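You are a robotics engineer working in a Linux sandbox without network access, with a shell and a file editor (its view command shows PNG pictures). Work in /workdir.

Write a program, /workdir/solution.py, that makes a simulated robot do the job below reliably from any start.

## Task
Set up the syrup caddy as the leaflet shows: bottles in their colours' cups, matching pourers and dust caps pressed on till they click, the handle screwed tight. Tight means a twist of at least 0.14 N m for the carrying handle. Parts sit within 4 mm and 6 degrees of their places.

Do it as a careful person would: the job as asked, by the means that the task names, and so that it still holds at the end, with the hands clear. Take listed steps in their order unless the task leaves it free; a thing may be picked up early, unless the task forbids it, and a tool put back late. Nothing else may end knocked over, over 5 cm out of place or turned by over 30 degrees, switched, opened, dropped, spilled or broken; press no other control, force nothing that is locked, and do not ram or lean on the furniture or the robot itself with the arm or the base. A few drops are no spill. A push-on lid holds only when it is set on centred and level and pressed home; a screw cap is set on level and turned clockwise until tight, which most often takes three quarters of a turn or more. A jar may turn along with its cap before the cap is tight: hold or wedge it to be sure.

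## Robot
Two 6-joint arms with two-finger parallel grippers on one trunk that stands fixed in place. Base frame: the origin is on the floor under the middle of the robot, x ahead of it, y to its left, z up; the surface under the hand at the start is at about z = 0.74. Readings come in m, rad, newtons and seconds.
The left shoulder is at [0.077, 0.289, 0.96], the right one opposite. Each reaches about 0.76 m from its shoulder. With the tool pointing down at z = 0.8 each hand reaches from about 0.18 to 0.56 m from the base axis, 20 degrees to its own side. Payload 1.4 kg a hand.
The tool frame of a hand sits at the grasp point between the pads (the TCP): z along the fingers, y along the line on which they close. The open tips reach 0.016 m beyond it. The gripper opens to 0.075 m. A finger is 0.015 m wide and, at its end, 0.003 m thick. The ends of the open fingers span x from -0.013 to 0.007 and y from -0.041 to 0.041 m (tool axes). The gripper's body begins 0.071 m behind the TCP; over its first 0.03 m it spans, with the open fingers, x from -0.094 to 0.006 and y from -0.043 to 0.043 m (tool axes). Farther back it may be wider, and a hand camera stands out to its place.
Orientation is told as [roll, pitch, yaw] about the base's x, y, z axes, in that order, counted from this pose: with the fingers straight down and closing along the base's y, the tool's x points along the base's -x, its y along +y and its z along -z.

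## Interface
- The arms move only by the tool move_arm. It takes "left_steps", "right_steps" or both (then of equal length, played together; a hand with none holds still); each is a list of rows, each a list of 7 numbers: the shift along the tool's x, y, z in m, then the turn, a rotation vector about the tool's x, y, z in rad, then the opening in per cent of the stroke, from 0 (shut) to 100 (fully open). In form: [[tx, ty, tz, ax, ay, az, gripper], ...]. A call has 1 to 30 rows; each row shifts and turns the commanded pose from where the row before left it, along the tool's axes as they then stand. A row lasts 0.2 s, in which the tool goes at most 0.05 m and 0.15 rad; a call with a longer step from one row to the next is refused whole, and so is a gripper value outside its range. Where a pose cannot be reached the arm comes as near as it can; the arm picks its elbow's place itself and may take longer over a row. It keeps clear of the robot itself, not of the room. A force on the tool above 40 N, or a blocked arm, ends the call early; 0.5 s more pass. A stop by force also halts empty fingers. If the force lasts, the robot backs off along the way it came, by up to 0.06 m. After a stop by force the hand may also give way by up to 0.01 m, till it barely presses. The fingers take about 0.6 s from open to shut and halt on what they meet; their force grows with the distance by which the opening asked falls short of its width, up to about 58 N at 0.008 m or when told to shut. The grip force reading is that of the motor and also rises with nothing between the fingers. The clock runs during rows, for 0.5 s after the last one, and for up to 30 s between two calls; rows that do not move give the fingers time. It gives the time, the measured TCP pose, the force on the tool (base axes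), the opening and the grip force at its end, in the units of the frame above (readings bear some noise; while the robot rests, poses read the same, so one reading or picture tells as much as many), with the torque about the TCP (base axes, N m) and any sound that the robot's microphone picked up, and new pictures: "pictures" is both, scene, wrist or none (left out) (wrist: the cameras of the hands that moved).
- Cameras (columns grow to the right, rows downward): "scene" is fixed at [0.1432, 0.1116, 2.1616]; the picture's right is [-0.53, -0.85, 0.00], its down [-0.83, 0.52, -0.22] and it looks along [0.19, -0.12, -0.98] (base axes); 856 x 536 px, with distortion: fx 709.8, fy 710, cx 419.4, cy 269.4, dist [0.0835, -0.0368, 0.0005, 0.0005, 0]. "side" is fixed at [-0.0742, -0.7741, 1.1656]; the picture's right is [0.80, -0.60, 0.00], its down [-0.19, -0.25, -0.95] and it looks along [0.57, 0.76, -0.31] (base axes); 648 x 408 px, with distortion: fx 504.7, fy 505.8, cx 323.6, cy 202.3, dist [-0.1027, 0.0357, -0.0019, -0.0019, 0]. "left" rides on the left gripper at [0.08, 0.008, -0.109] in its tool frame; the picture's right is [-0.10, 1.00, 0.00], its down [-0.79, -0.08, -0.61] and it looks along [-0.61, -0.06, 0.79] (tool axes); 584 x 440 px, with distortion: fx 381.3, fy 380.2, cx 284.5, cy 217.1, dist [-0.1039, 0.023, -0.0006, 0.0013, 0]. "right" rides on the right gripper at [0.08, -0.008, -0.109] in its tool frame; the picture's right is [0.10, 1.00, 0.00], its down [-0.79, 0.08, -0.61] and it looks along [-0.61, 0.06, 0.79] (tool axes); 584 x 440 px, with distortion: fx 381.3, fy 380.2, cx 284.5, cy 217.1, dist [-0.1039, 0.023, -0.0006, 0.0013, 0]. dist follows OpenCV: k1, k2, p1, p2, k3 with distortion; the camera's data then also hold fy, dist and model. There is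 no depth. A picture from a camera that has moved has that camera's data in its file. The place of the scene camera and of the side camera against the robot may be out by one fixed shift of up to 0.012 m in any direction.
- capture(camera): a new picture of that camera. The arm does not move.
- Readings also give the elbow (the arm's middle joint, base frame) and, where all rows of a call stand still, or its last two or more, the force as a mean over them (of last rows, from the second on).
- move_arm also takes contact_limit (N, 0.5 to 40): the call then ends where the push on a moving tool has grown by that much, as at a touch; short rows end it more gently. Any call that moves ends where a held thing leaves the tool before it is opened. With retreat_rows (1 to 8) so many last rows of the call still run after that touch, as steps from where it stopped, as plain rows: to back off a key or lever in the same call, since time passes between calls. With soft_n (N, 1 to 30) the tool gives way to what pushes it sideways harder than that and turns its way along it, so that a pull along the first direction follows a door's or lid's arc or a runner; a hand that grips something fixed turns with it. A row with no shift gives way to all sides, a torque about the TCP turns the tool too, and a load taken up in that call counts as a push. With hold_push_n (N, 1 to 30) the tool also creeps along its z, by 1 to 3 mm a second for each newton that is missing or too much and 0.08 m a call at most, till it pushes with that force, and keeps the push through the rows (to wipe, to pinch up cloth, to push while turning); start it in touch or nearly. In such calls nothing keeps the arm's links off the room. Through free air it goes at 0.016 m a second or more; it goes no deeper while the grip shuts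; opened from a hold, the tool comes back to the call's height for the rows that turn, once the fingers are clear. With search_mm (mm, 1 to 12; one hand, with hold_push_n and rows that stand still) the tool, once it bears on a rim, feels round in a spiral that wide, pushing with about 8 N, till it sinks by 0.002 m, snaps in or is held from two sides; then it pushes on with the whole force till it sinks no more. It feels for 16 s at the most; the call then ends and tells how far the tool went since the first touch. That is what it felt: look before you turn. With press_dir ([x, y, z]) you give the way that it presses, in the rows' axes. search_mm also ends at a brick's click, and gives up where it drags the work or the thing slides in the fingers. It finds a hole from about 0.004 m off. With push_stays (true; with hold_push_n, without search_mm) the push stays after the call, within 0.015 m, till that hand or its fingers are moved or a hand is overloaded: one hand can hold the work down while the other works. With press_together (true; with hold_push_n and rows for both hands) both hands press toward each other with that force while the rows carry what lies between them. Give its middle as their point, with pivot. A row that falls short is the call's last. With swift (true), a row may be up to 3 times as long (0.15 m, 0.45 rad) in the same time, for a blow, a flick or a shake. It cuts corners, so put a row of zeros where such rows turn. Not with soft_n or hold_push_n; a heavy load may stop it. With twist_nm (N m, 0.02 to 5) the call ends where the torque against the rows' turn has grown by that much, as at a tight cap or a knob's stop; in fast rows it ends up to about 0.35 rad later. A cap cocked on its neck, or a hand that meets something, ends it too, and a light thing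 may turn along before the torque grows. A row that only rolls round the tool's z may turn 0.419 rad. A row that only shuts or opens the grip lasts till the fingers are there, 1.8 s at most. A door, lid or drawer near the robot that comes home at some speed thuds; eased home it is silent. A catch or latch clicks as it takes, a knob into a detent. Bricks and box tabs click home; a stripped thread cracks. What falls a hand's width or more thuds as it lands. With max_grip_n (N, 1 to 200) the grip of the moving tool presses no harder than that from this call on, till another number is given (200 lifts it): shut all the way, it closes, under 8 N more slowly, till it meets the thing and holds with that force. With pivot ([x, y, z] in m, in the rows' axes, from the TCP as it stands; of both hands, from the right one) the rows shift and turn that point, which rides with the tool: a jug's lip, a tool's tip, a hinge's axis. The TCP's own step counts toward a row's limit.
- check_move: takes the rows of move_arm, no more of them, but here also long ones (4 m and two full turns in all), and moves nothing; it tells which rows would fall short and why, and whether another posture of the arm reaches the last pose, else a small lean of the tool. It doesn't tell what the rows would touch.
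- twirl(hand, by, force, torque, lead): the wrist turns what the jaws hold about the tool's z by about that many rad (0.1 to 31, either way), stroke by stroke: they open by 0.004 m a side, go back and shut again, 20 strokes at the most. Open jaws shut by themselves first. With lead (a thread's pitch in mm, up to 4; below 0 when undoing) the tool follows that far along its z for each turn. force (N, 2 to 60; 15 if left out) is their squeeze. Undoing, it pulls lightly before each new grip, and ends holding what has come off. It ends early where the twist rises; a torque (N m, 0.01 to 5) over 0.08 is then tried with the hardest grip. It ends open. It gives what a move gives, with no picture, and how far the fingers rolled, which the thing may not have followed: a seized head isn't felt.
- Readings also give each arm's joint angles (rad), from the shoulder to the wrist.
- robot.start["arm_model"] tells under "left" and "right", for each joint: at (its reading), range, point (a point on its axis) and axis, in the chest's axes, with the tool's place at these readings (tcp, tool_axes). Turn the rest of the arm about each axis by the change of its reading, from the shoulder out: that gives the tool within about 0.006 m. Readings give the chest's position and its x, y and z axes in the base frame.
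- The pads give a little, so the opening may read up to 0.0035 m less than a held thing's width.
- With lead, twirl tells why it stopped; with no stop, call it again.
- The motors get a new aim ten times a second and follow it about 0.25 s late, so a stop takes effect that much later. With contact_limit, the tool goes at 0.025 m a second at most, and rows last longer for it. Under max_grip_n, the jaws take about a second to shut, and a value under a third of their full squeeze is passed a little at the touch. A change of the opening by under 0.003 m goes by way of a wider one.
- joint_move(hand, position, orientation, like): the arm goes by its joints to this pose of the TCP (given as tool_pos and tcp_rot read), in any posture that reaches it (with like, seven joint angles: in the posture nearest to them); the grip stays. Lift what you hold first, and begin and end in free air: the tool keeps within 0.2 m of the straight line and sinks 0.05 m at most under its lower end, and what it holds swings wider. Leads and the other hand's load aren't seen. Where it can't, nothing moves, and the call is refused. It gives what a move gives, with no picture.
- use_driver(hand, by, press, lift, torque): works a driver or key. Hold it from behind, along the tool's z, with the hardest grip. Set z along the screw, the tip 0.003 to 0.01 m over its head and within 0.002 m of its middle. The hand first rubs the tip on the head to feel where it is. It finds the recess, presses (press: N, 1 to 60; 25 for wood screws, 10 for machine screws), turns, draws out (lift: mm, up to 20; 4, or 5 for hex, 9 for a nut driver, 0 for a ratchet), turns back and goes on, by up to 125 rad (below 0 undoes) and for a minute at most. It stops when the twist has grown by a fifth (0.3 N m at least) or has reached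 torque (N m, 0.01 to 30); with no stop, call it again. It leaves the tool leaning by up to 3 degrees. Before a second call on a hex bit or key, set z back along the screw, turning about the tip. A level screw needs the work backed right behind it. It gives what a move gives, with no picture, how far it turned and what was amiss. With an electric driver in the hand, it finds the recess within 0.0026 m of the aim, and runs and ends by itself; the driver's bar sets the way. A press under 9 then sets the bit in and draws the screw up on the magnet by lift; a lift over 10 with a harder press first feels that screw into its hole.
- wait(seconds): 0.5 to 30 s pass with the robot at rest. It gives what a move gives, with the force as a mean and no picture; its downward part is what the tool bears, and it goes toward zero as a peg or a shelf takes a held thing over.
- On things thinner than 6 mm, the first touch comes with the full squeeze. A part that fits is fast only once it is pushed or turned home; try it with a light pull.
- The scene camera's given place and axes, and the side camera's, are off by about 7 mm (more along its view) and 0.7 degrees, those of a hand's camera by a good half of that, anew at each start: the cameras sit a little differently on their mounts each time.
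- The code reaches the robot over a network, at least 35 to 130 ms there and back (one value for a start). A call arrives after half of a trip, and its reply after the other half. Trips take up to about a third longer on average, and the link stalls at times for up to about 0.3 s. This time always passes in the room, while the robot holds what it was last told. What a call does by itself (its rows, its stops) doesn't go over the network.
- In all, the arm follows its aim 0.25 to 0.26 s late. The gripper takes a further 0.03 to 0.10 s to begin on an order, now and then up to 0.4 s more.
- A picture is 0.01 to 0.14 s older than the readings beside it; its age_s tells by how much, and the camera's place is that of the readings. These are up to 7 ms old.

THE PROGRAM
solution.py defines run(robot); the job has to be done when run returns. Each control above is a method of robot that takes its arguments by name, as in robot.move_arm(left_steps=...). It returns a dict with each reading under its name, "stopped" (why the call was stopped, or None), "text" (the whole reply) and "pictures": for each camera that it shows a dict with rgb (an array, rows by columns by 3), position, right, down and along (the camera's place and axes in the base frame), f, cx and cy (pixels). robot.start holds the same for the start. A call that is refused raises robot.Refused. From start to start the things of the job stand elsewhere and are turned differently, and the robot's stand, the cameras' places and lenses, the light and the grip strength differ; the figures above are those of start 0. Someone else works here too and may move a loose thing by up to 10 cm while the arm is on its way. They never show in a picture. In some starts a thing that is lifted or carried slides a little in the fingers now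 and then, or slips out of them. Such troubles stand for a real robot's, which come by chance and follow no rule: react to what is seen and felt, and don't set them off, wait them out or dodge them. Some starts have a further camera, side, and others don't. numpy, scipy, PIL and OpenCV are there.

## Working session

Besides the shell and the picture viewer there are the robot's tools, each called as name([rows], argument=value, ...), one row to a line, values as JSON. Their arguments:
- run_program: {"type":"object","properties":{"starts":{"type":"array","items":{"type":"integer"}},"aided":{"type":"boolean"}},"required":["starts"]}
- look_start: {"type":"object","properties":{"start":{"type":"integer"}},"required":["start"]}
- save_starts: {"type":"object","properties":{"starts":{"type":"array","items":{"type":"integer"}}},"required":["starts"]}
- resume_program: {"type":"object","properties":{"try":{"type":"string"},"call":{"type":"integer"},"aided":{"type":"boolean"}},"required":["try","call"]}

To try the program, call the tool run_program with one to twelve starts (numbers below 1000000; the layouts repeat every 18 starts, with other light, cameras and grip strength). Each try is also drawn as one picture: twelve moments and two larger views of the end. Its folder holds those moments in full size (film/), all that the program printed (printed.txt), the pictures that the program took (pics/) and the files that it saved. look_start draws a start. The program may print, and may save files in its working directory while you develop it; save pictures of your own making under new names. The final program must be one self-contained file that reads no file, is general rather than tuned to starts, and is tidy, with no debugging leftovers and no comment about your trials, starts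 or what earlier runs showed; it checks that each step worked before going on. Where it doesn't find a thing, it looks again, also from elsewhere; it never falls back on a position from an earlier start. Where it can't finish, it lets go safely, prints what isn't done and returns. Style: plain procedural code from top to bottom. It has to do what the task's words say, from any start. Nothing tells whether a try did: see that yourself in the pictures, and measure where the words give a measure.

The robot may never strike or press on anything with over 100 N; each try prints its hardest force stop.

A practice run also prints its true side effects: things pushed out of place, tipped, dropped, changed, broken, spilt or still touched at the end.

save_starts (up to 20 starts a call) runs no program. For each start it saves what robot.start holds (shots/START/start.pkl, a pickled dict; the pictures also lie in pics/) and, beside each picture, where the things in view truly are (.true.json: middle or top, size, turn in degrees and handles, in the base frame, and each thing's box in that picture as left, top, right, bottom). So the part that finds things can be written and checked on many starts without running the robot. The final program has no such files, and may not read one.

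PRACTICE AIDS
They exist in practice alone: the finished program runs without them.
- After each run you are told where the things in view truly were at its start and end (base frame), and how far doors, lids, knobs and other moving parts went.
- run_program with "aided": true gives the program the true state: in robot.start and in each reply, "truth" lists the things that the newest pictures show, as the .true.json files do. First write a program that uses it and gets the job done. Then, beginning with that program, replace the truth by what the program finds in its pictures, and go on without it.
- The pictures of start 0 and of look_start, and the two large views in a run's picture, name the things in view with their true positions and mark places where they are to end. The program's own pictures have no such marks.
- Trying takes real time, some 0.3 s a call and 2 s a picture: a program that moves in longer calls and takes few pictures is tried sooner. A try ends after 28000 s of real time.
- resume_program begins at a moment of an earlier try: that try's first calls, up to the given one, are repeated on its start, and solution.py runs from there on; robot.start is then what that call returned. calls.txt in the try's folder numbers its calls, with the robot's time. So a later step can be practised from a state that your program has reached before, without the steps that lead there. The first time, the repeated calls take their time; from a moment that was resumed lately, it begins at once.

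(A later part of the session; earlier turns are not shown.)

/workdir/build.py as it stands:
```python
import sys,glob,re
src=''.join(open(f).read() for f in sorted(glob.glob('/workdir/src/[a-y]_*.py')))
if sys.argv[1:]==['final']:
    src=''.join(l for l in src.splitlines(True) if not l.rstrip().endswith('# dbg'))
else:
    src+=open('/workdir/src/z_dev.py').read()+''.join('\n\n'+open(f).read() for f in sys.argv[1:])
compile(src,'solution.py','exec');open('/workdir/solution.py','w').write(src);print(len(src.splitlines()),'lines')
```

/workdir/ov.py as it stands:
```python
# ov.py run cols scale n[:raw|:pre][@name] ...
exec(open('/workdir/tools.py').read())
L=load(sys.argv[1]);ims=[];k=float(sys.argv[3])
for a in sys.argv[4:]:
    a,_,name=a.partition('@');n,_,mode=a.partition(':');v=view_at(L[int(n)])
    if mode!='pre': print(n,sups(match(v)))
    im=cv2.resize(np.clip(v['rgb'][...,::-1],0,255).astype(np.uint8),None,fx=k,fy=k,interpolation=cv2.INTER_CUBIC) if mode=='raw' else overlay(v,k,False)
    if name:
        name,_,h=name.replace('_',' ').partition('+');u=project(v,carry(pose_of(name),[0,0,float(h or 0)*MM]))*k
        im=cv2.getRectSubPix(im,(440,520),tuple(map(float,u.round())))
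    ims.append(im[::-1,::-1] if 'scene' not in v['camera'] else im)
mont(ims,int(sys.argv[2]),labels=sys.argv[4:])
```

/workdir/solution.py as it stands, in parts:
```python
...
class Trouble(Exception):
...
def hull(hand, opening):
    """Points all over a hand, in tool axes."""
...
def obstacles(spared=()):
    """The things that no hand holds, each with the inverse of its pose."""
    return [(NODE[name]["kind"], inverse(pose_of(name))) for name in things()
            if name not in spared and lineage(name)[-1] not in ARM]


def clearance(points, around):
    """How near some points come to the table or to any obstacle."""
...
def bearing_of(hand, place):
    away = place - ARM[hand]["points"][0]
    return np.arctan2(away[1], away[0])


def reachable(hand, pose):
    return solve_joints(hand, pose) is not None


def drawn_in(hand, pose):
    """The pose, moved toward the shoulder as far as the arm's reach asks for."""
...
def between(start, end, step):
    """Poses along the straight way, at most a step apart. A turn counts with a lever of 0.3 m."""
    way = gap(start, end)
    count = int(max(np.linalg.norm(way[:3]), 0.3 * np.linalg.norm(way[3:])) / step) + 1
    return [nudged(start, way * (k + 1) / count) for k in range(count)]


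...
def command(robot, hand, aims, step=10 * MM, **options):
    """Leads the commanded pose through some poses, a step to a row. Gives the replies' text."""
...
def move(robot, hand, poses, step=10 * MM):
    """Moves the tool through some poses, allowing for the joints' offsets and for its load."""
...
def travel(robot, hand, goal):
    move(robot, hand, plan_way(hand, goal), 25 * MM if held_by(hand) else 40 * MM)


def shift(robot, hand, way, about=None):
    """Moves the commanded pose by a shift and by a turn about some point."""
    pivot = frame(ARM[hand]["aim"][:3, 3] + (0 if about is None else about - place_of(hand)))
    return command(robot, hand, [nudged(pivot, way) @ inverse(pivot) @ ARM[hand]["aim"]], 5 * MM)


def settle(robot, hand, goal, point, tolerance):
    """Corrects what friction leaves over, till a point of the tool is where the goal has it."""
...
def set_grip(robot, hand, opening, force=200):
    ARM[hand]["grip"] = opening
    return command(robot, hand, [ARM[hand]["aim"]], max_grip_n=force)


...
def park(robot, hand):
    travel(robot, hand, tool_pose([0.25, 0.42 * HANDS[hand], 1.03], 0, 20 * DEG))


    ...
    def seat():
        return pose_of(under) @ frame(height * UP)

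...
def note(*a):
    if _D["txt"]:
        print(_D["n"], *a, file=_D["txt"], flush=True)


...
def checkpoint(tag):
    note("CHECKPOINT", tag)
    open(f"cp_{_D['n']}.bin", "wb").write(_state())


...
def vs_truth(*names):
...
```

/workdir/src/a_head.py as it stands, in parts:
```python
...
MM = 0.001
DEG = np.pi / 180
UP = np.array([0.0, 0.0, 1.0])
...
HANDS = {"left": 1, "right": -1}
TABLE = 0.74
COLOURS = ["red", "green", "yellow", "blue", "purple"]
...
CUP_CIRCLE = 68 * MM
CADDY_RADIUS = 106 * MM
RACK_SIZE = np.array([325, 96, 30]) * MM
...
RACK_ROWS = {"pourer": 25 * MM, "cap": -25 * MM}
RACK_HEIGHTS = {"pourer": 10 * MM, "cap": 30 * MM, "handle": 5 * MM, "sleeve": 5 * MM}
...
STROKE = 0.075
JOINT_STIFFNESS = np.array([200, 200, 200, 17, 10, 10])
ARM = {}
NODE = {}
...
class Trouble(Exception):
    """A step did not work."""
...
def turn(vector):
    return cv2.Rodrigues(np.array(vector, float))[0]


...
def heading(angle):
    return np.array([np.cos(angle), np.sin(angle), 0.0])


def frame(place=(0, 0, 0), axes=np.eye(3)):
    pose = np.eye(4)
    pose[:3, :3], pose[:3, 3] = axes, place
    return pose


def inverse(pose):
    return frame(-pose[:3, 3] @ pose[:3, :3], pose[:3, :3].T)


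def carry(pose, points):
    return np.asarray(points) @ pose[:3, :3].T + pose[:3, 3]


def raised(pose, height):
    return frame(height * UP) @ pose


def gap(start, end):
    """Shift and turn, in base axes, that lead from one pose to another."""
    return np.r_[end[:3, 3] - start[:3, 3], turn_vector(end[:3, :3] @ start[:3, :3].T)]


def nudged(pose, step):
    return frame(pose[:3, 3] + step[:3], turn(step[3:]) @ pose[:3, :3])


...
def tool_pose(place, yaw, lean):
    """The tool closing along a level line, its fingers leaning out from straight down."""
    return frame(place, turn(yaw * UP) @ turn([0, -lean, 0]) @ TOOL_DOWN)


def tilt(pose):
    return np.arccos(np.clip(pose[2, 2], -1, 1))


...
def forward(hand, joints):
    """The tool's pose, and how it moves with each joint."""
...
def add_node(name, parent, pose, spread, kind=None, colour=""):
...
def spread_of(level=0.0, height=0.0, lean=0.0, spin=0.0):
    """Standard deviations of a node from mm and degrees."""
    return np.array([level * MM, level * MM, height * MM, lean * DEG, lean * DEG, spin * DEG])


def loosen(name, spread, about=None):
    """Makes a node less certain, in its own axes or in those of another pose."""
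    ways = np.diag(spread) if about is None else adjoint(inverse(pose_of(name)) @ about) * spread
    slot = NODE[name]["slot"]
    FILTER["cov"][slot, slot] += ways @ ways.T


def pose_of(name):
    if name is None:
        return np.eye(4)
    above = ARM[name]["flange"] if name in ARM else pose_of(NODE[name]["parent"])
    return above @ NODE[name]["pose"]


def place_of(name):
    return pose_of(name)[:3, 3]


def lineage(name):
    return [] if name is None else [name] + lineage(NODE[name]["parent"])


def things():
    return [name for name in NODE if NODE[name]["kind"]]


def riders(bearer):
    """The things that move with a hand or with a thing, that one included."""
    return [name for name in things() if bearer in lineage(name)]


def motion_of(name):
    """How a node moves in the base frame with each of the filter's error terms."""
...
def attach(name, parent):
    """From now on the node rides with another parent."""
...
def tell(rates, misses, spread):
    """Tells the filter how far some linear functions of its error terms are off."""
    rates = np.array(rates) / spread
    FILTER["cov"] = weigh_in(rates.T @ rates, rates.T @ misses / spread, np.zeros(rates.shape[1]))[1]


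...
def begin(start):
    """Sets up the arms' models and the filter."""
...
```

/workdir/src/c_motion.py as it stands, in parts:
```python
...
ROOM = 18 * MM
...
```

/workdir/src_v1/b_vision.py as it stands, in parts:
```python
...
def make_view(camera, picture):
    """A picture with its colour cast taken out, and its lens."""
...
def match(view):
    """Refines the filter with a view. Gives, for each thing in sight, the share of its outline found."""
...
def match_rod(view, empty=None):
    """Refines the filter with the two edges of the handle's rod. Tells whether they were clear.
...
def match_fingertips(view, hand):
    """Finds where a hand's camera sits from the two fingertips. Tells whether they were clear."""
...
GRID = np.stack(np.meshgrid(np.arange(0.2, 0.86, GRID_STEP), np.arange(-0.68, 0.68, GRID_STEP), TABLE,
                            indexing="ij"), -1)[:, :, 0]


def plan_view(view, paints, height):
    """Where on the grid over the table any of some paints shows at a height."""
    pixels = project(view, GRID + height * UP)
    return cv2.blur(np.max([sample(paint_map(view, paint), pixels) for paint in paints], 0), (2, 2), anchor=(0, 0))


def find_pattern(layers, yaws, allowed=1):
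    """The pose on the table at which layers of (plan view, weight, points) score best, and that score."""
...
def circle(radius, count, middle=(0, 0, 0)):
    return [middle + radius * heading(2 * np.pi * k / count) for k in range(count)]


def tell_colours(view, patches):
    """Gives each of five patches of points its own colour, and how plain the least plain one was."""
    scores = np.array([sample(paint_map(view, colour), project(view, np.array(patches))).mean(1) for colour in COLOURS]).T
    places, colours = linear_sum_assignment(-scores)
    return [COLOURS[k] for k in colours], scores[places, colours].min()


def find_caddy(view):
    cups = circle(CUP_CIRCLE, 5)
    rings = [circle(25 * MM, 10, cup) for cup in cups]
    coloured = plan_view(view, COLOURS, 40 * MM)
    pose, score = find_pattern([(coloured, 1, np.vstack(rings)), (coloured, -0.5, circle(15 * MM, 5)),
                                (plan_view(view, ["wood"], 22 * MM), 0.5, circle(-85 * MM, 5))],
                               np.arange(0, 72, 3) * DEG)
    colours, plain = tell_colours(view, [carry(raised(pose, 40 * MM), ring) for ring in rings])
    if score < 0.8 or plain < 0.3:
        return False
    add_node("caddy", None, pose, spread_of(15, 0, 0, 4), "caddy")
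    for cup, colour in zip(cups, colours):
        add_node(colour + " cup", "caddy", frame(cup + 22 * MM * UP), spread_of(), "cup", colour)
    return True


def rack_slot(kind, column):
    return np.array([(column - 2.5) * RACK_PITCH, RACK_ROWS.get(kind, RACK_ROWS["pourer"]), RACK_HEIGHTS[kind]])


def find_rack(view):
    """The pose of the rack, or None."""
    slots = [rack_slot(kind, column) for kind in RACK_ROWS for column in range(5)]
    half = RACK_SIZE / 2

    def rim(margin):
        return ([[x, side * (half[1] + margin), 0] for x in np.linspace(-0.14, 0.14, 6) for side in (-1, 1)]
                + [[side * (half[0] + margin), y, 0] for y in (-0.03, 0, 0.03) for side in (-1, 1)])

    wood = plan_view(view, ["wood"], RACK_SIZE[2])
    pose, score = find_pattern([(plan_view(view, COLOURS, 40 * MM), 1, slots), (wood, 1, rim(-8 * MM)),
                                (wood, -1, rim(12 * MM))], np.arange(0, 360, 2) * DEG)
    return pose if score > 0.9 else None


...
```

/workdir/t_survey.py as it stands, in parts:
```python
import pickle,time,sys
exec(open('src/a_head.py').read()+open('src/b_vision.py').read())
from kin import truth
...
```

```bash
cd /workdir && grep -v TRUTH runs/009_start0/notes.txt | cut -c1-150; head -12 runs/010_start0/notes.txt | cut -c1-150; grep -h "STROKE\|look" runs/010_start0/notes.txt | awk '{ if ($2=="STROKE") print $0; else for(i=1;i<=NF;i++) if ($i ~ /Han/) printf "%s ", $i}'
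```

```text
597 way left 30.5 [array([0.27 , 0.097, 0.84 ])]
599    look left  0.3s pBot7 rBot8 yBot6 Cad7 gCup7 pCup5 rCup8 yCup7
599 lean handle (35, array([-12.,  41.]), np.float64(15.9))
599 way right 28.1 [array([ 0.541, -0.405,  1.016])]
601    look right 0.2s Han8
603    look right 0.2s Han5
604 settled 1 [ 0.2  0.8  1.  -1.9  3.9 -0.9]
605 gripped handle 0.0328 [ 0.3 -1.3 -0.7  3.6 -0.3 -1.5]
606 lift [ 0.1 -0.2 17.1 -0.  -0.2 -2. ] [ 0.2  1.  -1.8] 0.0328
607 lift [ 0.3  0.2 39.  -0.1 -0.3 -0.1] [-2.6  0.  -2.6] 0.0328
608 lift [ 0.4  0.1 57.1 -0.1 -0.4 -2.1] [-2.1 -0.5 -2.8] 0.0328
609 lift [ 0.1  1.1 77.2  1.   4.3 -0.1] [-2.3  0.5 -2.6] 0.0328
610 lift [-1.9  0.5 93.5  1.8 11.2 -2.6] [-1.6  0.5 -2.6] 0.0328
611 rod right camera [-0.2  0.2] [102. 168.] 0.68 0.3
611    look right 0.2s Han2
611 way right 0.3 [array([ 0.412, -0.377,  1.158]), array([ 0.343, -0.055,  1.158]), array([0.412, 0.004, 1.002])]
615    look right 0.2s bBot7 bCap9 pCap9 yCap9 Han2 bPou7 pPou7 yPou9
615 rod right camera [0. 0.] [102. 168.] 0.75 0.54
615 right [ 0.1  2.2 39.4] 0.0
616    look left  0.3s pBot7 rBot7 yBot7 Cad7 gCup5 pCup6 rCup8 yCup7
616 rod left camera [0.6 0. ] [15. 66.] 0.58 0.38
616 left [-0.6  2.2 39.3] 0.29457212782871944
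618    look right 0.3s bBot4 pBot4 bCap9 pCap9 rCap9 yCap9 Han3 pPou7 yPou9
618 rod right camera [0. 0.] [102. 168.] 0.71 0.5
618 right [-4.5  1.1 21.8] 0.6904889722571935
619    look left  0.3s pBot7 rBot8 yBot6 Cad6 gCup5 pCup6 rCup8 yCup7
619 rod left camera [ 0.  -0.2] [15. 84.] 0.55 0.36
619 left [-4.5  1.1 21.6] 0.7842294398361895
623    look right 0.2s bBot1 pBot1 rBot0 bCap9 pCap9 rCap9 Han4 bPou8 rPou7
623 rod right camera [0. 0.] [102. 168.] 0.61 0.47
623 right [ 4.1 -6.4 24.4] 1.5565607456774957
624    look left  0.3s pBot7 rBot8 yBot7 Cad6 gCup6 pCup6 rCup9 yCup6
624 rod left camera [-0.8 -0.2] [15. 78.] 0.52 0.45
624 left [ 4.1 -6.5 24.4] 1.5569258404203987
626    look right 0.3s bBot4 pBot4 rBot3 bCap9 gCap9 rCap9 yCap7 Han3 bPou9 pPou3 rPou7
626 rod right camera [0. 0.] [102. 168.] 0.65 0.49
626 right [-2.4 -1.1 12.1] 0.788863700992959
627    look left  0.3s pBot7 rBot8 yBot6 Cad6 gCup6 pCup6 rCup8 yCup6
627 rod left camera [-0.8 -0.4] [15. 93.] 0.55 0.34
627 left [-1.9 -0.8 12. ] 0.5789662339147499
627 CHECKPOINT above nut
632 settled 5 [ 0.4  0.4 -0.5  0.2 -2.6  2.7]
633   lower [-0.9 -0.3 12.4] tilt 0.1 F [ 0.8 -0.4  0.2] lag [1.1 0.4 3.4 1.3 2.8 8.7] 0.0327
634   lower [-1.9 -0.6 10.1] tilt 0.4 F [0.2 0.1 0.1] lag [ 0.9  1.1  4.2  4.1 -2.1 10.6] 0.0327
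635   lower [-0.6  0.1  5.9] tilt 0.0 F [5.8 2.6 0.5] lag [1.7 0.5 6.9 4.3 1.9 7.3] 0.0327
636   lower [-1.   0.5  5.7] tilt 0.0 F [ 4.1  1.9 -0.6] lag [2.1 0.4 6.1 5.5 0.3 5.3] 0.0327
637   lower [-0.7  0.5  5.7] tilt 0.0 F [3.8 2.1 1.6] lag [2.5 0.2 5.2 6.4 0.3 9.5] 0.0327
638   lower [-0.3  0.3  5.3] tilt 0.0 F [4.2 1.9 3.7] lag [ 2.6  0.2  4.6  6.1  0.5 13.6] 0.0327
639   lower [-0.2 -0.   4.8] tilt 0.0 F [-0.8  0.1  0.5] lag [  2.5  -2.1   1.4 -10.6   2.1  14.6] 0.0327
640   lower [-0.6 -0.3  4.5] tilt 0.0 F [1.8 0.6 5.7] lag [  2.5  -1.7   0.7 -10.3   1.6  18.1] 0.0327
641    look left  0.3s pBot7 rBot8 yBot7 Cad7 gCup6 pCup6 rCup8 yCup6
641 rod left camera [-0.4 -0.4] [15. 99.] 0.54 0.35
641 [-0.2 -0.2  4.5]
641 CHECKPOINT in nut
641 END real 59 s cpu 6 s
643 turn 16 [0.1 2.5 5.1] tilt 1.2 [ 3.  -0.6  4.4] [-0.21  0.47  0.04] lag 20 0.0326
644 turn 32 [1.1 2.3 5.1] tilt 0.9 [ 2.5 -1.9  3.4] [0.2  0.25 0.02] lag 12 0.0326
645 turn 48 [1.  1.6 5.1] tilt 0.9 [ 1.3 -0.9  2.9] [-0.06  0.17  0.03] lag 3 0.0326
646 turn 64 [0.9 0.8 4.9] tilt 1.1 [ 0.2 -1.  -0.3] [-0.12  0.24 -0.02] lag 4 0.0326
647 turn 80 [0.7 0.4 4.9] tilt 1.0 [-0.5 -1.6 -1.7] [-0.07  0.19  0.07] lag -1 0.0326
648 turn 96 [0.6 0.  5. ] tilt 1.1 [ 0.6 -0.9 -1.4] [-0.13  0.17 -0.04] lag -11 0.0326
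649 turn 112 [ 0.2 -0.7  5.2] tilt 1.3 [ 1.1 -0.1 -1.2] [-0.57  0.13  0.  ] lag -23 0.0326
653    look right 0.4s bBot5 pBot5 rBot3 Cad8 bCap9 gCap9 rCap9 yCap9 bCup7 pCup6 Han6 bPou8 pPou8 rPou8
653 STROKE 0 [0.  0.  5.7] 0.4
654 settled 1 [ 0.3 -0.6  1.1  0.2  4.7  0.8]
656 turn 128 [1.5 3.  6. ] tilt 0.3 [3.8 1.8 2.3] [-0.03  0.46 -0.03] lag 10 0.0333
657 turn 144 [2.  1.9 5.8] tilt 0.8 [3.1 0.2 1.6] [-0.15  0.19  0.  ] lag 1 0.0333
Han6 653 STROKE 0 [0.  0.  5.7] 0.4
Han8 665 STROKE 1 [0.  0.  5.5] 0.4
Han5 678 STROKE 2 [0.  0.  4.6] 0.5
Han7 690 STROKE 3 [0. 0. 5.] 0.3
Han6 703 STROKE 4 [0.  0.  5.5] 0.0
Han6 715 STROKE 5 [0.  0.  5.7] 0.2
Han6 728 STROKE 6 [0.  0.  4.5] 0.1
Han7 740 STROKE 7 [0.  0.  3.6] 0.3
Han6 752 STROKE 8 [0.  0.  3.3] 0.3
Han5 764 STROKE 9 [0. 0. 2.] 0.6
Han6 776 STROKE 10 [0.  0.  3.1] 0.2
Han7 788 STROKE 11 [ 0.  -0.   3.2] 0.1
Han8 800 STROKE 12 [-0.   0.   2.7] 0.1
Han5 813 STROKE 13 [0. 0. 1.] 0.5
Han6 825 STROKE 14 [0.  0.  1.2] 0.4
```

```bash
cd /workdir && grep look runs/009_start0/notes.txt | awk '{print $1}' | tr '\n' ' '; python3 ov.py 009_start0 3 0.8 $(grep look runs/009_start0/notes.txt | awk '{print $1}' | sed -n '2,6p;11p' | tr '\n' ' ') >/dev/null
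```

```text
599 601 603 611 615 616 618 619 623 624 626 627 641 
```

View /workdir/v/a.png

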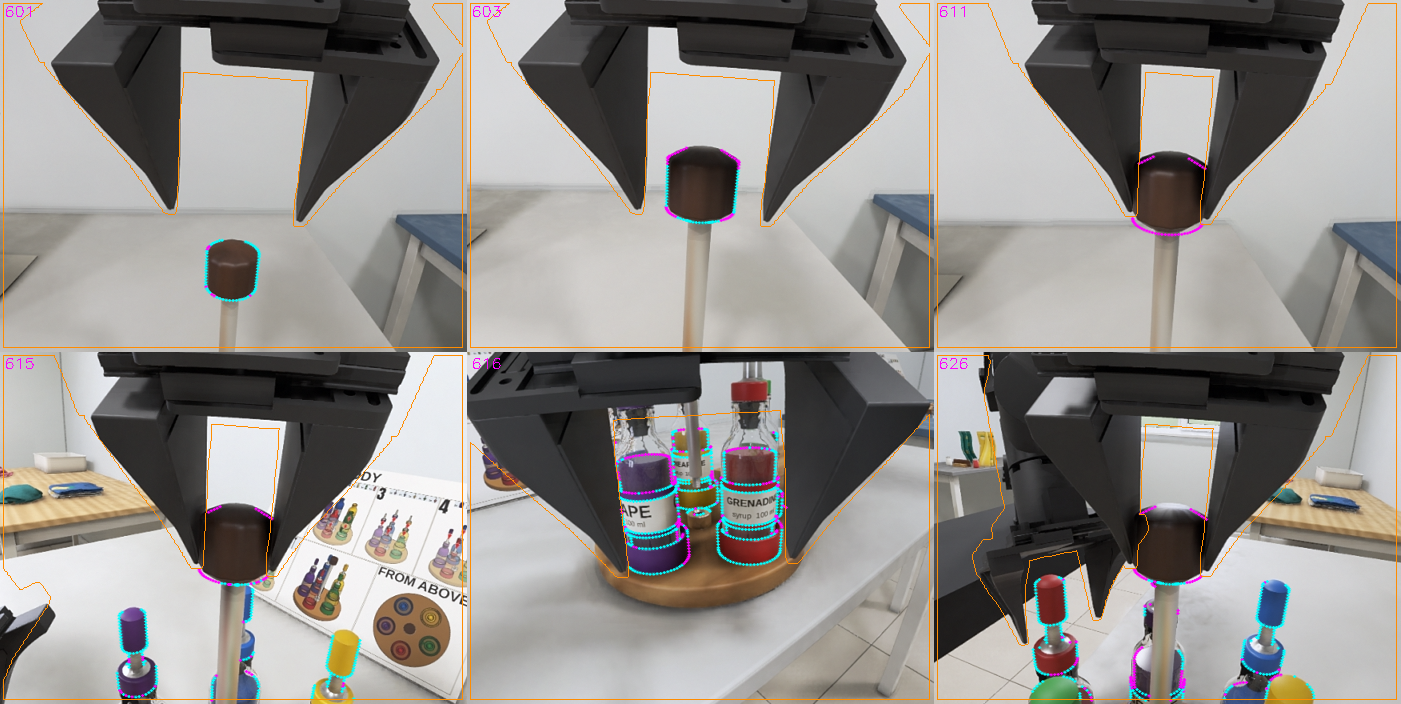

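```bash
cd /workdir && python3 - <<'EOF'
p='src/b_vision.py';s=open(p).read()
a=s.index('def find_rack')
s=s[:a]+'''def rack_layers(view):
    """The rack as a pattern: wood inside of its rim and none outside."""
    def rim(margin):
        long, wide, _ = RACK_SIZE / 2 + margin
        return ([[x, side * wide, 0] for x in np.linspace(-0.14, 0.14, 6) for side in (-1, 1)]
                + [[side * long, y, 0] for y in (-0.03, 0, 0.03) for side in (-1, 1)])

    wood = plan_view(view, ["wood"], RACK_SIZE[2])
    return [(wood, 1, rim(-8 * MM)), (wood, -1, rim(12 * MM))]


def find_rack(view):
    slots = [rack_slot(kind, column) for kind in RACK_ROWS for column in range(5)]
    pose, score = find_pattern([(plan_view(view, COLOURS, 40 * MM), 1, slots)] + rack_layers(view), np.arange(0, 360, 2) * DEG)
    rows = {kind: tell_colours(view, [carry(raised(pose, height - RACK_HEIGHTS[kind]), circle(radius, 12, rack_slot(kind, column)))
                                      for column in range(5)])
            for kind, radius, height in (("pourer", 11 * MM, 38 * MM), ("cap", 5 * MM, 46 * MM))}
    note("rack", round(score, 2), rows)  # dbg
    if score < 0.9 or min(plain for _, plain in rows.values()) < 0.0:
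        return False
    add_node("rack", None, pose, spread_of(15, 0, 0, 3), "rack")
    for kind, (colours, _) in rows.items():
        for column, colour in enumerate(colours):
            add_node(f"{colour} {kind}", "rack", frame(rack_slot(kind, column)), spread_of(0.7, 0, 0.2), kind, colour)
    add_node("sleeve", "rack", frame(rack_slot("sleeve", 5.09)), spread_of(1), "sleeve")
    add_node("handle", "sleeve", np.eye(4), spread_of(0.5, 0.5, 1), "handle")
    return True


def find_bottle(view, colour):
    allowed = np.linalg.norm(GRID - place_of("caddy"), axis=2) > CADDY_RADIUS + 10 * MM
    top, foot = plan_view(view, [colour + " syrup"], 80 * MM), plan_view(view, [colour + " syrup"], 18 * MM)
    pose, score = find_pattern([(top, 1, circle(13 * MM, 8) + circle(5 * MM, 4)), (foot, 0.25, circle(10 * MM, 6)),
                                (top, -1, circle(36 * MM, 12))], [0], allowed)
    note("bottle", colour, round(score, 2), pose[:2, 3].round(3))  # dbg
    if score > 0.6:
        add_node(colour + " bottle", None, pose, spread_of(12), "bottle", colour)
    return score > 0.6


def find_again(view, bearer):
    """Looks for the caddy or the rack near its last place, by the parts that are on it now."""
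    last, layers = pose_of(bearer), []
    marked = [name for name in riders(bearer) if NODE[name]["kind"] in MARKS]
    for name in marked:
        paint, radius, height = MARKS[NODE[name]["kind"]]
        middle = carry(inverse(last) @ pose_of(name), height * MM * UP)
        layers.append((plan_view(view, [paint.replace("own", NODE[name]["colour"])], middle[2]),
                       1 / max(5, len(marked)), circle(radius * MM, 8, middle)))
    last_yaw = np.arctan2(last[1, 0], last[0, 0])
    pose, score = find_pattern(layers + (rack_layers(view) if bearer == "rack" else []),
                               last_yaw + np.arange(-60, 61, 2) * DEG, np.linalg.norm(GRID - last[:3, 3], axis=2) < 0.25)
    note("again", bearer, round(score, 2), (gap(last, pose) * 1e3).round())  # dbg
    if score > 0.5:
        add_node(bearer, None, pose, spread_of(8, 0, 0, 3))
    return score > 0.5


def find(view, name):
    if name.endswith("bottle"):
        return "caddy" in NODE and find_bottle(view, name.split()[0])
    if name in NODE:
        return find_again(view, name)
    return find_caddy(view) if name == "caddy" else find_rack(view)
'''
s=s.replace('''                            indexing="ij"), -1)[:, :, 0]
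''','''                            indexing="ij"), -1)[:, :, 0]
# What shows of a part from above: its paint, and a ring's radius and height in mm.
MARKS = {"cup": ("own", 25, 18), "bottle": ("own syrup", 15, 75), "pourer": ("own", 11, 28), "cap": ("own", 5, 16)}
''')
s=s.replace('''    if score < 0.8 or plain < 0.3:
''','''    note("caddy", round(score, 2), colours, round(plain, 2))  # dbg
    if score < 0.8 or plain < 0.3:
''')
s='\n\n'+s
open(p,'w').write(s)
EOF
cat > src/d_skills.py <<'EOF'


# ---------------------------------------------------------------- looking

def take_view(robot, camera):
    return make_view(camera, robot.capture(camera=camera)["pictures"][camera])


def shows(support, name):
    """Whether a thing, with all that rides on it, was seen where it should be."""
    return np.mean([support[rider] for rider in riders(name) if rider in support] or [0]) > 0.2


def look(robot, camera, *wanted):
    support = match(take_view(robot, camera))
    vs_truth(*wanted)  # dbg
    for name in wanted:
        if not shows(support, name):
            raise Trouble(f"the {name} is not where it was")
    return support


def lookout(hand, place, yaw, lean, back, height):
    """A pose from which a hand's camera sees a place on the table."""
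    return drawn_in(hand, tool_pose(place - back * heading(yaw) + height * UP, yaw, lean))


def overviews(robot):
    """Views over the table: from above with the arms out of the way, then from one hand after the other."""
    for hand in HANDS:
        park(robot, hand)
    yield take_view(robot, "scene")
    for hand, side in HANDS.items():
        for yaw in (0, -35 * DEG * side):
            travel(robot, hand, tool_pose([0.3, 0.26 * side, 1.08], yaw, 5 * DEG))
            yield take_view(robot, hand)
        yield take_view(robot, "scene")
        park(robot, hand)


def survey(robot):
    """Finds all that stands on the table, wherever it is now."""
    missing = [name for name in ["caddy", "rack"] + [colour + " bottle" for colour in COLOURS]
               if name not in NODE or NODE[name]["parent"] is None]
    for view in overviews(robot):
        missing = [name for name in missing if not find(view, name)]
        match(view)
        if not missing:
            return
    raise Trouble("can't find the " + " and the ".join(missing))


def calibrate(robot, hand):
    """Finds how a hand's camera sits and how far the arm's readings are off."""
    caddy, found = place_of("caddy"), match_fingertips(take_view(robot, hand), hand)
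    for swing, lean, back, height in ((15, 15, 0.13, 0.17), (-20, 25, 0.12, 0.16)):
        yaw = bearing_of(hand, caddy) + swing * DEG * HANDS[hand]
        travel(robot, hand, lookout(hand, caddy, yaw, lean * DEG, back, height))
        found = found or match_fingertips(take_view(robot, hand), hand)
        note("tips", found)  # dbg
        look(robot, hand, "caddy")


# ---------------------------------------------------------------- taking

PAD = np.array([3, 0, 11]) * MM
# How each part is gripped: the pads' height on it, its width there and the opening around it (mm), the force (N).
GRIPS = {"cup": (11, 54, 75, 30), "bottle": (64, 44, 64, 200), "pourer": (39, 9, 32, 200),
         "cap": (14, 16, 34, 200), "handle": (188, 34, 54, 200)}


def grip_point(name, pose):
    return carry(pose, GRIPS[NODE[name]["kind"]][0] * MM * UP)


def grip_pose(name, pose, yaw, lean):
    return tool_pose(grip_point(name, pose), yaw, lean) @ frame(-PAD)


def best_yaw(hand, name, pose, lean, rise, spared):
    """How good the best way is to hold a part at a pose with this lean, and its yaw."""
    points, around = hull(hand, GRIPS[NODE[name]["kind"]][2] * MM), obstacles(hand, spared)
    best = (-np.inf, None)
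    for swing in sorted(np.arange(-60, 61, 6) * DEG, key=abs):
        yaw = bearing_of(hand, pose[:3, 3]) + swing
        tool, cost = grip_pose(name, pose, yaw, lean), 6 * MM * abs(swing)
        if best[0] >= ROOM - cost:
            break
        if reachable(hand, tool) and reachable(hand, raised(tool, rise)):
            room = min(clearance(carry(tool, points), around), ROOM)
            best = max(best, (room - cost, yaw), key=lambda pair: pair[0])
    return best


def choose_lean(hand, name, stops, spared):
    """How good the best lean is for all (pose, rise) stops of a part, that lean and the yaw at the first stop."""
    best = (-np.inf, None, None)
    for lean in np.arange(20, 51, 5) * DEG:
        cost = 12 * MM * (lean - 20 * DEG)
        if best[0] < ROOM - cost:
            scores, yaws = zip(*[best_yaw(hand, name, pose, lean, rise, spared) for pose, rise in stops])
            best = max(best, (min(scores) - cost, lean, yaws[0]), key=lambda choice: choice[0])
    note("lean", name, None if best[1] is None else (round(best[1] / DEG), round(best[2] / DEG), round(best[0] * 1e3)))  # dbg
    return best


def centre_in_fingers(hand, name):
    """Tells the filter that the part's axis runs midway between the pads."""
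    point, across = grip_point(name, pose_of(name)), pose_of(hand)[:3, 1]
    rates = np.r_[across, np.cross(point, across)] @ (motion_of(name) - motion_of(hand))
    tell([rates], [across @ (place_of(hand) - point)], 0.5 * MM)


def grips(hand, name):
    return abs(ARM[hand]["opening"] - (GRIPS[NODE[name]["kind"]][1] - 1.5) * MM) < 4 * MM


def close_on(robot, hand, name, yaw, lean):
    settle(robot, hand, grip_pose(name, pose_of(name), yaw, lean), PAD, 1 * MM)
    set_grip(robot, hand, 0, GRIPS[NODE[name]["kind"]][3])
    note("gripped", name, ARM[hand]["opening"], (gap(grip_pose(name, pose_of(name), yaw, lean), pose_of(hand)) * 1e3).round(1))  # dbg
    if not grips(hand, name):
        raise Trouble(f"the fingers missed the {name}")


def seize(robot, hand, name, stops, spared=()):
    """Goes to a part by sight and grips it in a way that suits all its stops."""
    score, lean, yaw = choose_lean(hand, name, stops, [*lineage(name), *spared])
    if score < -6 * MM:
        raise Trouble(f"there is no room to grip the {name}")
    ARM[hand]["grip"] = GRIPS[NODE[name]["kind"]][2] * MM
    travel(robot, hand, drawn_in(hand, raised(grip_pose(name, pose_of(name), yaw, lean) @ frame(-50 * MM * UP), 30 * MM)))
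    look(robot, hand, name)
    move(robot, hand, [raised(grip_pose(name, pose_of(name), yaw, lean), height * MM) for height in (15, 2)])
    look(robot, hand, name)
    close_on(robot, hand, name, yaw, lean)


def take(robot, hand, name, target, rise, spared=()):
    """Lifts a part straight off its place, held so that it can be lowered onto a target from a height."""
    lift = 95 * MM if name == "handle" else 30 * MM
    seize(robot, hand, name, [(pose_of(name), lift + 10 * MM), (target, rise)], spared)
    attach(name, hand)
    start = pose_of(hand)
    for height in np.linspace(0, lift, 2 + int(lift / (20 * MM)))[1:]:
        shift(robot, hand, gap(pose_of(hand), raised(start, height)))
    loosen(name, spread_of(1, 0.7, 2), frame(grip_point(name, pose_of(name))))
    centre_in_fingers(hand, name)
    sight(robot, hand, name, [hand])


def sight(robot, hand, name, cameras, empty=None):
    """Sees how a part sits in the fingers now. Gives the best support that each thing had."""
    if not grips(hand, name):
        raise Trouble(f"the {name} slipped out of the fingers")
    loosen(name, np.array([0.7 * MM, 0, 0.7 * MM, 0, 1 * DEG, 0]), pose_of(hand) @ frame(PAD))
    support = {}
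    for camera in cameras:
        view = take_view(robot, camera)
        for seen, share in match(view).items():
            support[seen] = max(share, support.get(seen, 0))
        if name == "handle" and match_rod(view, None if camera == hand else empty):
            support[name] = 1
    vs_truth(name)  # dbg
    note("   in hand", (carry(inverse(pose_of(hand)), grip_point(name, pose_of(name))) * 1e3).round(1), round(np.arctan2(NODE[name]["pose"][0, 2], -NODE[name]["pose"][2, 2]) / DEG, 1))  # dbg
    if not shows(support, name):
        raise Trouble(f"the {name} has shifted in the fingers")
    return support


# ---------------------------------------------------------------- setting in

# Each part's seat: what it sits on, its height there and how far above that they first meet (mm), the push (N).
SEATS = {"bottle": ("cup", 0, 22, 4), "pourer": ("bottle", 102.2, 20, 14), "cap": ("pourer", 51.4, 19, 14),
         "handle": ("caddy", 24.1, 11.5, 4)}


def base_of(name):
    return f"{NODE[name]['colour']} {SEATS[NODE[name]['kind']][0]}".strip()


def seat_of(name):
    return pose_of(base_of(name)) @ frame(SEATS[NODE[name]["kind"]][1] * MM * UP)


def off_seat(name):
    """A part's pose as seen from its seat."""
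    return inverse(seat_of(name)) @ pose_of(name)


def holding_pose(hand, name, target, yaw):
    """The tool's pose that puts the held part at a target, with the fingers pointing along a yaw."""
    part, tool = pose_of(name), pose_of(hand)
    axes = turn(np.cross(part[:3, 2], target[:3, 2])) @ tool[:3, :3]
    axes = turn(target[:3, 2] * (yaw + np.pi / 2 - np.arctan2(axes[1, 1], axes[0, 1]))) @ axes
    return frame(target[:3, 3], axes) @ frame(-NODE[name]["pose"][:3, 3])


def yaw_for(hand, name, target, rise, spared=()):
    """The best yaw to bring a held part down onto a target."""
    lean = np.arctan2(-NODE[name]["pose"][0, 2], -NODE[name]["pose"][2, 2])
    score, yaw = best_yaw(hand, name, target, lean, rise, spared)
    if score < -6 * MM:
        raise Trouble(f"there is no room to set the {name} down")
    return yaw


def give(hand, point, force):
    """How far the command must lie from the tool for a point of it to push with a force."""
    moves = forward(hand, ARM[hand]["joints"])[1]
    return moves @ (moves.T @ np.r_[force, np.cross(point - place_of(hand), force)] / JOINT_STIFFNESS)


def lower(robot, hand, name, seat, yaw, most):
    """Lowers the held part along a seat's axis till it clicks or bears with some force. Tells whether it clicked.

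    Far above the seat it pushes only lightly, since there it can only have met a rim.
    """
    arm, axis, tip = ARM[hand], seat[:3, 2], frame(NODE[name]["pose"][:3, 3])
    free, push = [arm["force"] @ axis], 0
    for _ in range(45):
        height = carry(inverse(seat), place_of(name))[2]
        if push > (most if height < 7 * MM else min(most, 6)) or height < -7 * MM:
            break
        miss = gap(pose_of(hand) @ tip, holding_pose(hand, name, seat @ frame(height * UP), yaw) @ tip)
        if push > 2.5:
            text = shift(robot, hand, 0.4 * miss + give(hand, place_of(name), -2 * axis))
        else:
            down = (2.5 if height > 7 * MM and name != "handle" else 1.2) * MM * axis
            text = shift(robot, hand, 0.5 * miss - np.r_[down, 0, 0, 0], place_of(name))
        push = arm["force"] @ axis - np.median(free)
        if push < 2.5 and height > 4 * MM:
            free.append(arm["force"] @ axis)
        note("  lower", (carry(inverse(seat), place_of(name)) * 1e3).round(1), "tilt %.1f push %.1f" % (tilt(pose_of(name)) / DEG, push), "F", arm["force"].round(1), "lag", (gap(arm["read"], arm["aim"]) * 1e3).round(1), arm["opening"])  # dbg
        if "snap" in text:
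            return True
    return False


def back_off(robot, hand):
    move(robot, hand, [drawn_in(hand, raised(pose_of(hand) @ frame(-back * MM * UP), up * MM)) for back, up in ((0, 15), (40, 30))])


def let_go(robot, hand, name, parent):
    """Takes the push off a part and opens the fingers."""
    command(robot, hand, [ARM[hand]["read"]])
    attach(name, parent)
    set_grip(robot, hand, GRIPS[NODE[name]["kind"]][2] * MM)
    loosen(name, spread_of(1, 1, 1.5))


def watch(robot, yaw, lean, back, height):
    """Holds the left hand's camera beside the caddy, as a second eye for the right hand."""
    goal = lookout("left", place_of("caddy"), yaw, lean, back, height)
    if len(between(pose_of("left"), goal, 12 * MM)) > 1:
        ARM["left"]["grip"] = STROKE
        travel(robot, "left", goal)


def fit(robot, name):
    """Sets a bottle in its cup, or presses a pourer or a dust cap on."""
    kind, base = NODE[name]["kind"], base_of(name)
    hand, cameras = ("left", ["left"]) if kind == "bottle" else ("right", ["right", "left"])
    depth, most = SEATS[kind][2] * MM, SEATS[kind][3]
    if hand == "right":
        watch(robot, -55 * DEG, 30 * DEG, 0.19, 0.15)
    if name not in riders(hand):
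        take(robot, hand, name, seat_of(name), depth + 25 * MM, lineage(base))
    yaw = yaw_for(hand, name, seat_of(name), depth + 20 * MM, lineage(base))
    travel(robot, hand, holding_pose(hand, name, raised(seat_of(name), depth + 16 * MM), yaw))
    for _ in range(3):
        if not shows(sight(robot, hand, name, cameras), "caddy"):
            raise Trouble("the caddy is not where it was")
        shift(robot, hand, gap(pose_of(hand), holding_pose(hand, name, raised(seat_of(name), depth + 6 * MM), yaw)))
        sight(robot, hand, name, cameras)
        settle(robot, hand, holding_pose(hand, name, raised(seat_of(name), depth + 3 * MM), yaw), NODE[name]["pose"][:3, 3], 0.7 * MM)
        clicked = lower(robot, hand, name, seat_of(name), yaw, most)
        if clicked or kind == "bottle" and off_seat(name)[2, 3] < 6 * MM:
            break
        move(robot, hand, [raised(pose_of(hand), depth + 12 * MM - off_seat(name)[2, 3])], 5 * MM)
    else:
        raise Trouble(f"the {name} won't go home")
    let_go(robot, hand, name, base)
    back_off(robot, hand)
    seen = [shows(look(robot, camera), name) for camera in cameras]
    vs_truth(name)  # dbg
    note("RESULT", name, seen, (off_seat(name)[:3, 3] * 1e3).round(1), round(tilt(off_seat(name)) / DEG, 1))  # dbg
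    if not any(seen) or np.linalg.norm(off_seat(name)[:3, 3]) > 4 * MM or tilt(off_seat(name)) > 6 * DEG:
        raise Trouble(f"the {name} doesn't sit right")
    finish(name)


def finish(name):
    """Notes a part as done. A bottle has some play in its cup; the other parts have none."""
    play = off_seat(name)[:3, 3] * [1, 1, 0] if NODE[name]["kind"] == "bottle" else np.zeros(3)
    add_node(name, base_of(name), frame(play + SEATS[NODE[name]["kind"]][1] * MM * UP), spread_of(0.6 if play.any() else 0.2, 0.3, 0.2))
    NODE[name]["done"] = True


def is_done(name):
    return name in NODE and "done" in NODE[name]


# ---------------------------------------------------------------- bringing the caddy within both arms' reach

def distance_to_line(place, start, end):
    way = end - start
    return np.linalg.norm(start + way * np.clip((place - start) @ way / max(way @ way, 1e-9), 0, 1) - place)


def loose_bottles():
    return [name for name in things() if NODE[name]["kind"] == "bottle" and NODE[name]["parent"] is None]


def work_spot():
    """The place nearest to the middle of both arms' reach to which the caddy can slide past the rack."""
    middle = np.r_[np.mean([arm["points"][0, :2] for arm in ARM.values()], 0) + [0.35, 0], TABLE]
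    rim, rack = np.array(circle(CADDY_RADIUS, 48, 20 * MM * UP)), [("rack", inverse(pose_of("rack")))]
    wanted = min(15 * MM, clearance(place_of("caddy") + rim, rack) - 2 * MM)
    spots = [middle + [x, y, 0] for x in np.arange(-0.02, 0.1, 0.01) for y in np.arange(-0.1, 0.14, 0.01)]
    for spot in sorted(spots, key=lambda spot: np.linalg.norm(spot - middle)):
        if all(clearance(place + rim, rack) >= wanted for place in np.linspace(place_of("caddy"), spot, 12)):
            return spot
    raise Trouble("the rack is in the caddy's way")


def set_aside(robot, name, spot):
    """Stands a bottle on a free place of the table, clear of the caddy's way to a spot."""
    shoulder = ARM["left"]["points"][0] * [1, 1, 0] + TABLE * UP
    places = [shoulder + reach * heading(angle * DEG) for reach in (0.33, 0.37, 0.41, 0.45) for angle in range(-24, 25, 4)]
    places = [place for place in places if distance_to_line(place, place_of("caddy"), spot) > CADDY_RADIUS + 70 * MM
              and all(np.linalg.norm(place - place_of(other)) > 90 * MM for other in loose_bottles() if other != name)]
    if not places:
        raise Trouble(f"there is no free place for the {name}")
    target = frame(min(places, key=lambda place: np.linalg.norm(place - place_of(name))))
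    if name not in riders("left"):
        take(robot, "left", name, target, 30 * MM)
    yaw = yaw_for("left", name, target, 30 * MM)
    travel(robot, "left", holding_pose("left", name, raised(target, 15 * MM), yaw))
    sight(robot, "left", name, ["left"])
    lower(robot, "left", name, target, yaw, SEATS["bottle"][3])
    let_go(robot, "left", name, None)
    back_off(robot, "left")
    look(robot, "left", name)


def bring_caddy(robot):
    """Slides the caddy to the work spot by its leading cup."""
    spot = work_spot()
    for name in loose_bottles() + riders("left"):
        room = min(CADDY_RADIUS + 37 * MM, np.linalg.norm(place_of(name) - place_of("caddy")) - 2 * MM)
        if name in riders("left") or distance_to_line(place_of(name), place_of("caddy"), spot) < room:
            park(robot, "right")
            set_aside(robot, name, spot)
    park(robot, "left")
    if np.linalg.norm(spot - place_of("caddy")) > 15 * MM:
        cup = max((colour + " cup" for colour in COLOURS), key=lambda name: place_of(name) @ (spot - place_of("caddy")))
        seize(robot, "right", cup, [(pose_of(cup), 20 * MM)])
        start = place_of("right")
        move(robot, "right", [frame(spot - place_of("caddy")) @ pose_of("right")], 8 * MM)
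        command(robot, "right", [ARM["right"]["read"]])
        NODE["caddy"]["pose"] = frame((place_of("right") - start) * [1, 1, 0]) @ pose_of("caddy")
        loosen("caddy", spread_of(3, 0, 0, 4), pose_of(cup))
        set_grip(robot, "right", STROKE)
        move(robot, "right", [raised(pose_of("right"), 30 * MM), raised(pose_of("right") @ frame(-30 * MM * UP), 60 * MM)])
        look(robot, "right", "caddy")
        note("caddy off spot", ((place_of("caddy") - spot) * 1e3).round(1))  # dbg
        if np.linalg.norm(spot - place_of("caddy")) > 15 * MM:
            raise Trouble("the caddy did not come along")
    park(robot, "right")


def next_bottle():
    """Of the bottles that there is room to fit, the one with the farthest cup."""
    def merit(name):
        stops = [(pose_of(name), 40 * MM), (seat_of(name), 47 * MM)]
        return (min(8 * MM, choose_lean("left", name, stops, lineage(name) + lineage(base_of(name)))[0]),
                np.linalg.norm(place_of(base_of(name)) - ARM["left"]["points"][0]))

    return max((colour + " bottle" for colour in COLOURS if not is_done(colour + " bottle")), key=merit)


# ---------------------------------------------------------------- the handle

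def insert_handle(robot):
    """Sets the handle's stud into the nut, watched by the left camera through a gap between two bottles."""
    name, hand, caddy = "handle", "right", place_of("caddy")
    depth, most = SEATS[name][2] * MM, SEATS[name][3]
    gaps = [np.arctan2(*(place_of(colour + " cup") - caddy)[1::-1]) for colour in COLOURS]
    watch(robot, min(gaps, key=lambda yaw: abs(yaw + 55 * DEG)), 25 * DEG, 0.17, 0.10)
    empty = take_view(robot, "left")
    match(empty)
    if name not in riders(hand):
        take(robot, hand, name, seat_of(name), 100 * MM)
    yaw = bearing_of(hand, caddy)
    travel(robot, hand, holding_pose(hand, name, raised(seat_of(name), depth + 30 * MM), yaw))
    yaw += next(swing for swing in np.arange(62, -1, -6) * DEG
                if reachable(hand, holding_pose(hand, name, raised(seat_of(name), depth + 22 * MM), yaw + swing)))
    for _ in range(4):
        for height in (16 * MM, 8 * MM):
            if not shows(sight(robot, hand, name, [hand, "left"], empty), "caddy"):
                raise Trouble("the caddy is not where it was")
            shift(robot, hand, gap(pose_of(hand), holding_pose(hand, name, raised(seat_of(name), depth + height), yaw)))
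        sight(robot, hand, name, [hand, "left"], empty)
        settle(robot, hand, holding_pose(hand, name, raised(seat_of(name), depth + 3 * MM), yaw), NODE[name]["pose"][:3, 3], 0.7 * MM)
        lower(robot, hand, name, seat_of(name), yaw, most)
        note("RESULT stud", (off_seat(name)[:3, 3] * 1e3).round(1))  # dbg
        if off_seat(name)[2, 3] < depth - 4 * MM:
            return yaw
        shift(robot, hand, np.r_[12 * MM * UP, 0, 0, 0])
    raise Trouble("the handle's stud won't go into the nut")


def twist(robot, yaw, free):
    """Turns the held handle clockwise as far as the arm can. Tells whether it is tight.

    Tight is a torque well above the readings while it turned freely, which are kept in a list.
    """
    name, hand, pads = "handle", "right", frame(PAD)
    held = frame(np.r_[place_of("caddy")[:2], (pose_of(hand) @ pads)[2, 3]], pose_of(hand)[:3, :3])
    for angle in np.arange(8 * DEG, yaw - bearing_of(hand, place_of("caddy")) + 56 * DEG, 8 * DEG):
        goal = nudged(held, np.r_[0, 0, -PITCH / (2 * np.pi), 0, 0, -1] * angle) @ inverse(pads)
        if not reachable(hand, raised(goal, 3 * MM)):
            break
        move(robot, hand, [goal], 30 * MM)
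        arm = ARM[hand]; note("turn", len(free) * 8, (carry(inverse(seat_of(name)), grip_point(name, pose_of(name))) * 1e3 - [0, 0, 188]).round(1), "tilt %.1f" % (tilt(pose_of(name)) / DEG), arm["force"], arm["torque"], "lag %.0f" % (gap(arm["read"], arm["aim"])[5] * 1e3), arm["opening"])  # dbg
        if free and ARM[hand]["torque"][2] > np.median(free) + 0.35:
            return True
        free.append(ARM[hand]["torque"][2])
    return False


def screw_handle(robot):
    """Sets the handle in and turns it, stroke by stroke, till it is tight."""
    name, hand, free = "handle", "right", []
    if NODE[name]["parent"] != "caddy":
        yaw = insert_handle(robot)
        checkpoint("in nut")  # dbg
        park(robot, "left")
        twist(robot, yaw, free)
        let_go(robot, hand, name, "caddy")
    for _ in range(30):
        add_node(name, "caddy", frame(NODE[name]["pose"][2, 3] * UP), spread_of(0.1, 1.5, 1))
        bearing = bearing_of(hand, place_of("caddy"))
        lean, yaw = next((lean, bearing + swing) for swing in (56 * DEG, 48 * DEG, 32 * DEG) for lean in np.arange(20, 46, 5) * DEG
                         if reachable(hand, raised(grip_pose(name, pose_of(name), bearing + swing, lean), 8 * MM)))
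        move(robot, hand, [grip_pose(name, pose_of(name), via, lean) for via in (bearing - 30 * DEG, bearing, bearing + 30 * DEG, yaw)], 35 * MM)
        look(robot, hand, name)
        height = off_seat(name)[2, 3]
        note("STROKE", _, round(lean / DEG), round(height * 1e3, 1), round(tilt(pose_of(name)) / DEG, 1))  # dbg
        close_on(robot, hand, name, yaw, lean)
        attach(name, hand)
        tight = twist(robot, yaw, free)
        let_go(robot, hand, name, "caddy")
        if tight and height < 3.5 * MM:
            back_off(robot, hand)
            return finish(name)
    raise Trouble("the handle won't get tight")
EOF
cat > src/e_job.py <<'EOF'


# ---------------------------------------------------------------- the job

def recover(robot):
    """Frees the hands that hold nothing, and looks the table over anew."""
    for hand, arm in ARM.items():
        if arm["grip"] == 0 and not riders(hand):
            set_grip(robot, hand, min(STROKE, arm["opening"] + 25 * MM))
    survey(robot)


def persist(robot, step, *details):
    """Does a step, and where it goes wrong tries it again."""
    checkpoint(f"{step.__name__} {details}")  # dbg
    for attempt in range(4):
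        try:
            if attempt:
                recover(robot)
            return step(robot, *details)
        except Trouble as trouble:
            print("Setback:", trouble)
            note("TROUBLE", trouble); take_view(robot, "scene")  # dbg
    raise Trouble("too many setbacks")


def set_up_caddy(robot):
    if not any(is_done(name) for name in NODE):  # dbg
        persist(robot, bring_caddy)
    while not all(is_done(colour + " bottle") for colour in COLOURS):
        persist(robot, fit, next_bottle())
    farthest_first = sorted(COLOURS, key=lambda colour: -np.linalg.norm(place_of(colour + " cup") - ARM["right"]["points"][0]))
    for kind in ("pourer", "cap"):
        for colour in farthest_first:
            if is_done(f"{colour} {kind}"): continue  # dbg
            persist(robot, fit, f"{colour} {kind}")
    persist(robot, screw_handle)
    for hand in HANDS:
        park(robot, hand)


def run(robot):
    begin(robot.start)
    survey(robot)
    for hand in HANDS:
        persist(robot, calibrate, hand)
        park(robot, "left")
    set_up_caddy(robot)
    print("Done.")
EOF
sed -i 's/^CADDY_RADIUS = 106 \* MM/CADDY_RADIUS = 106 * MM\nPITCH = 1.25 * MM/' src/a_head.py
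python3 build.py && python3 -m pyflakes solution.py 2>&1 | head
```

```text
1570 lines
python3.13: No module named pyflakes
```

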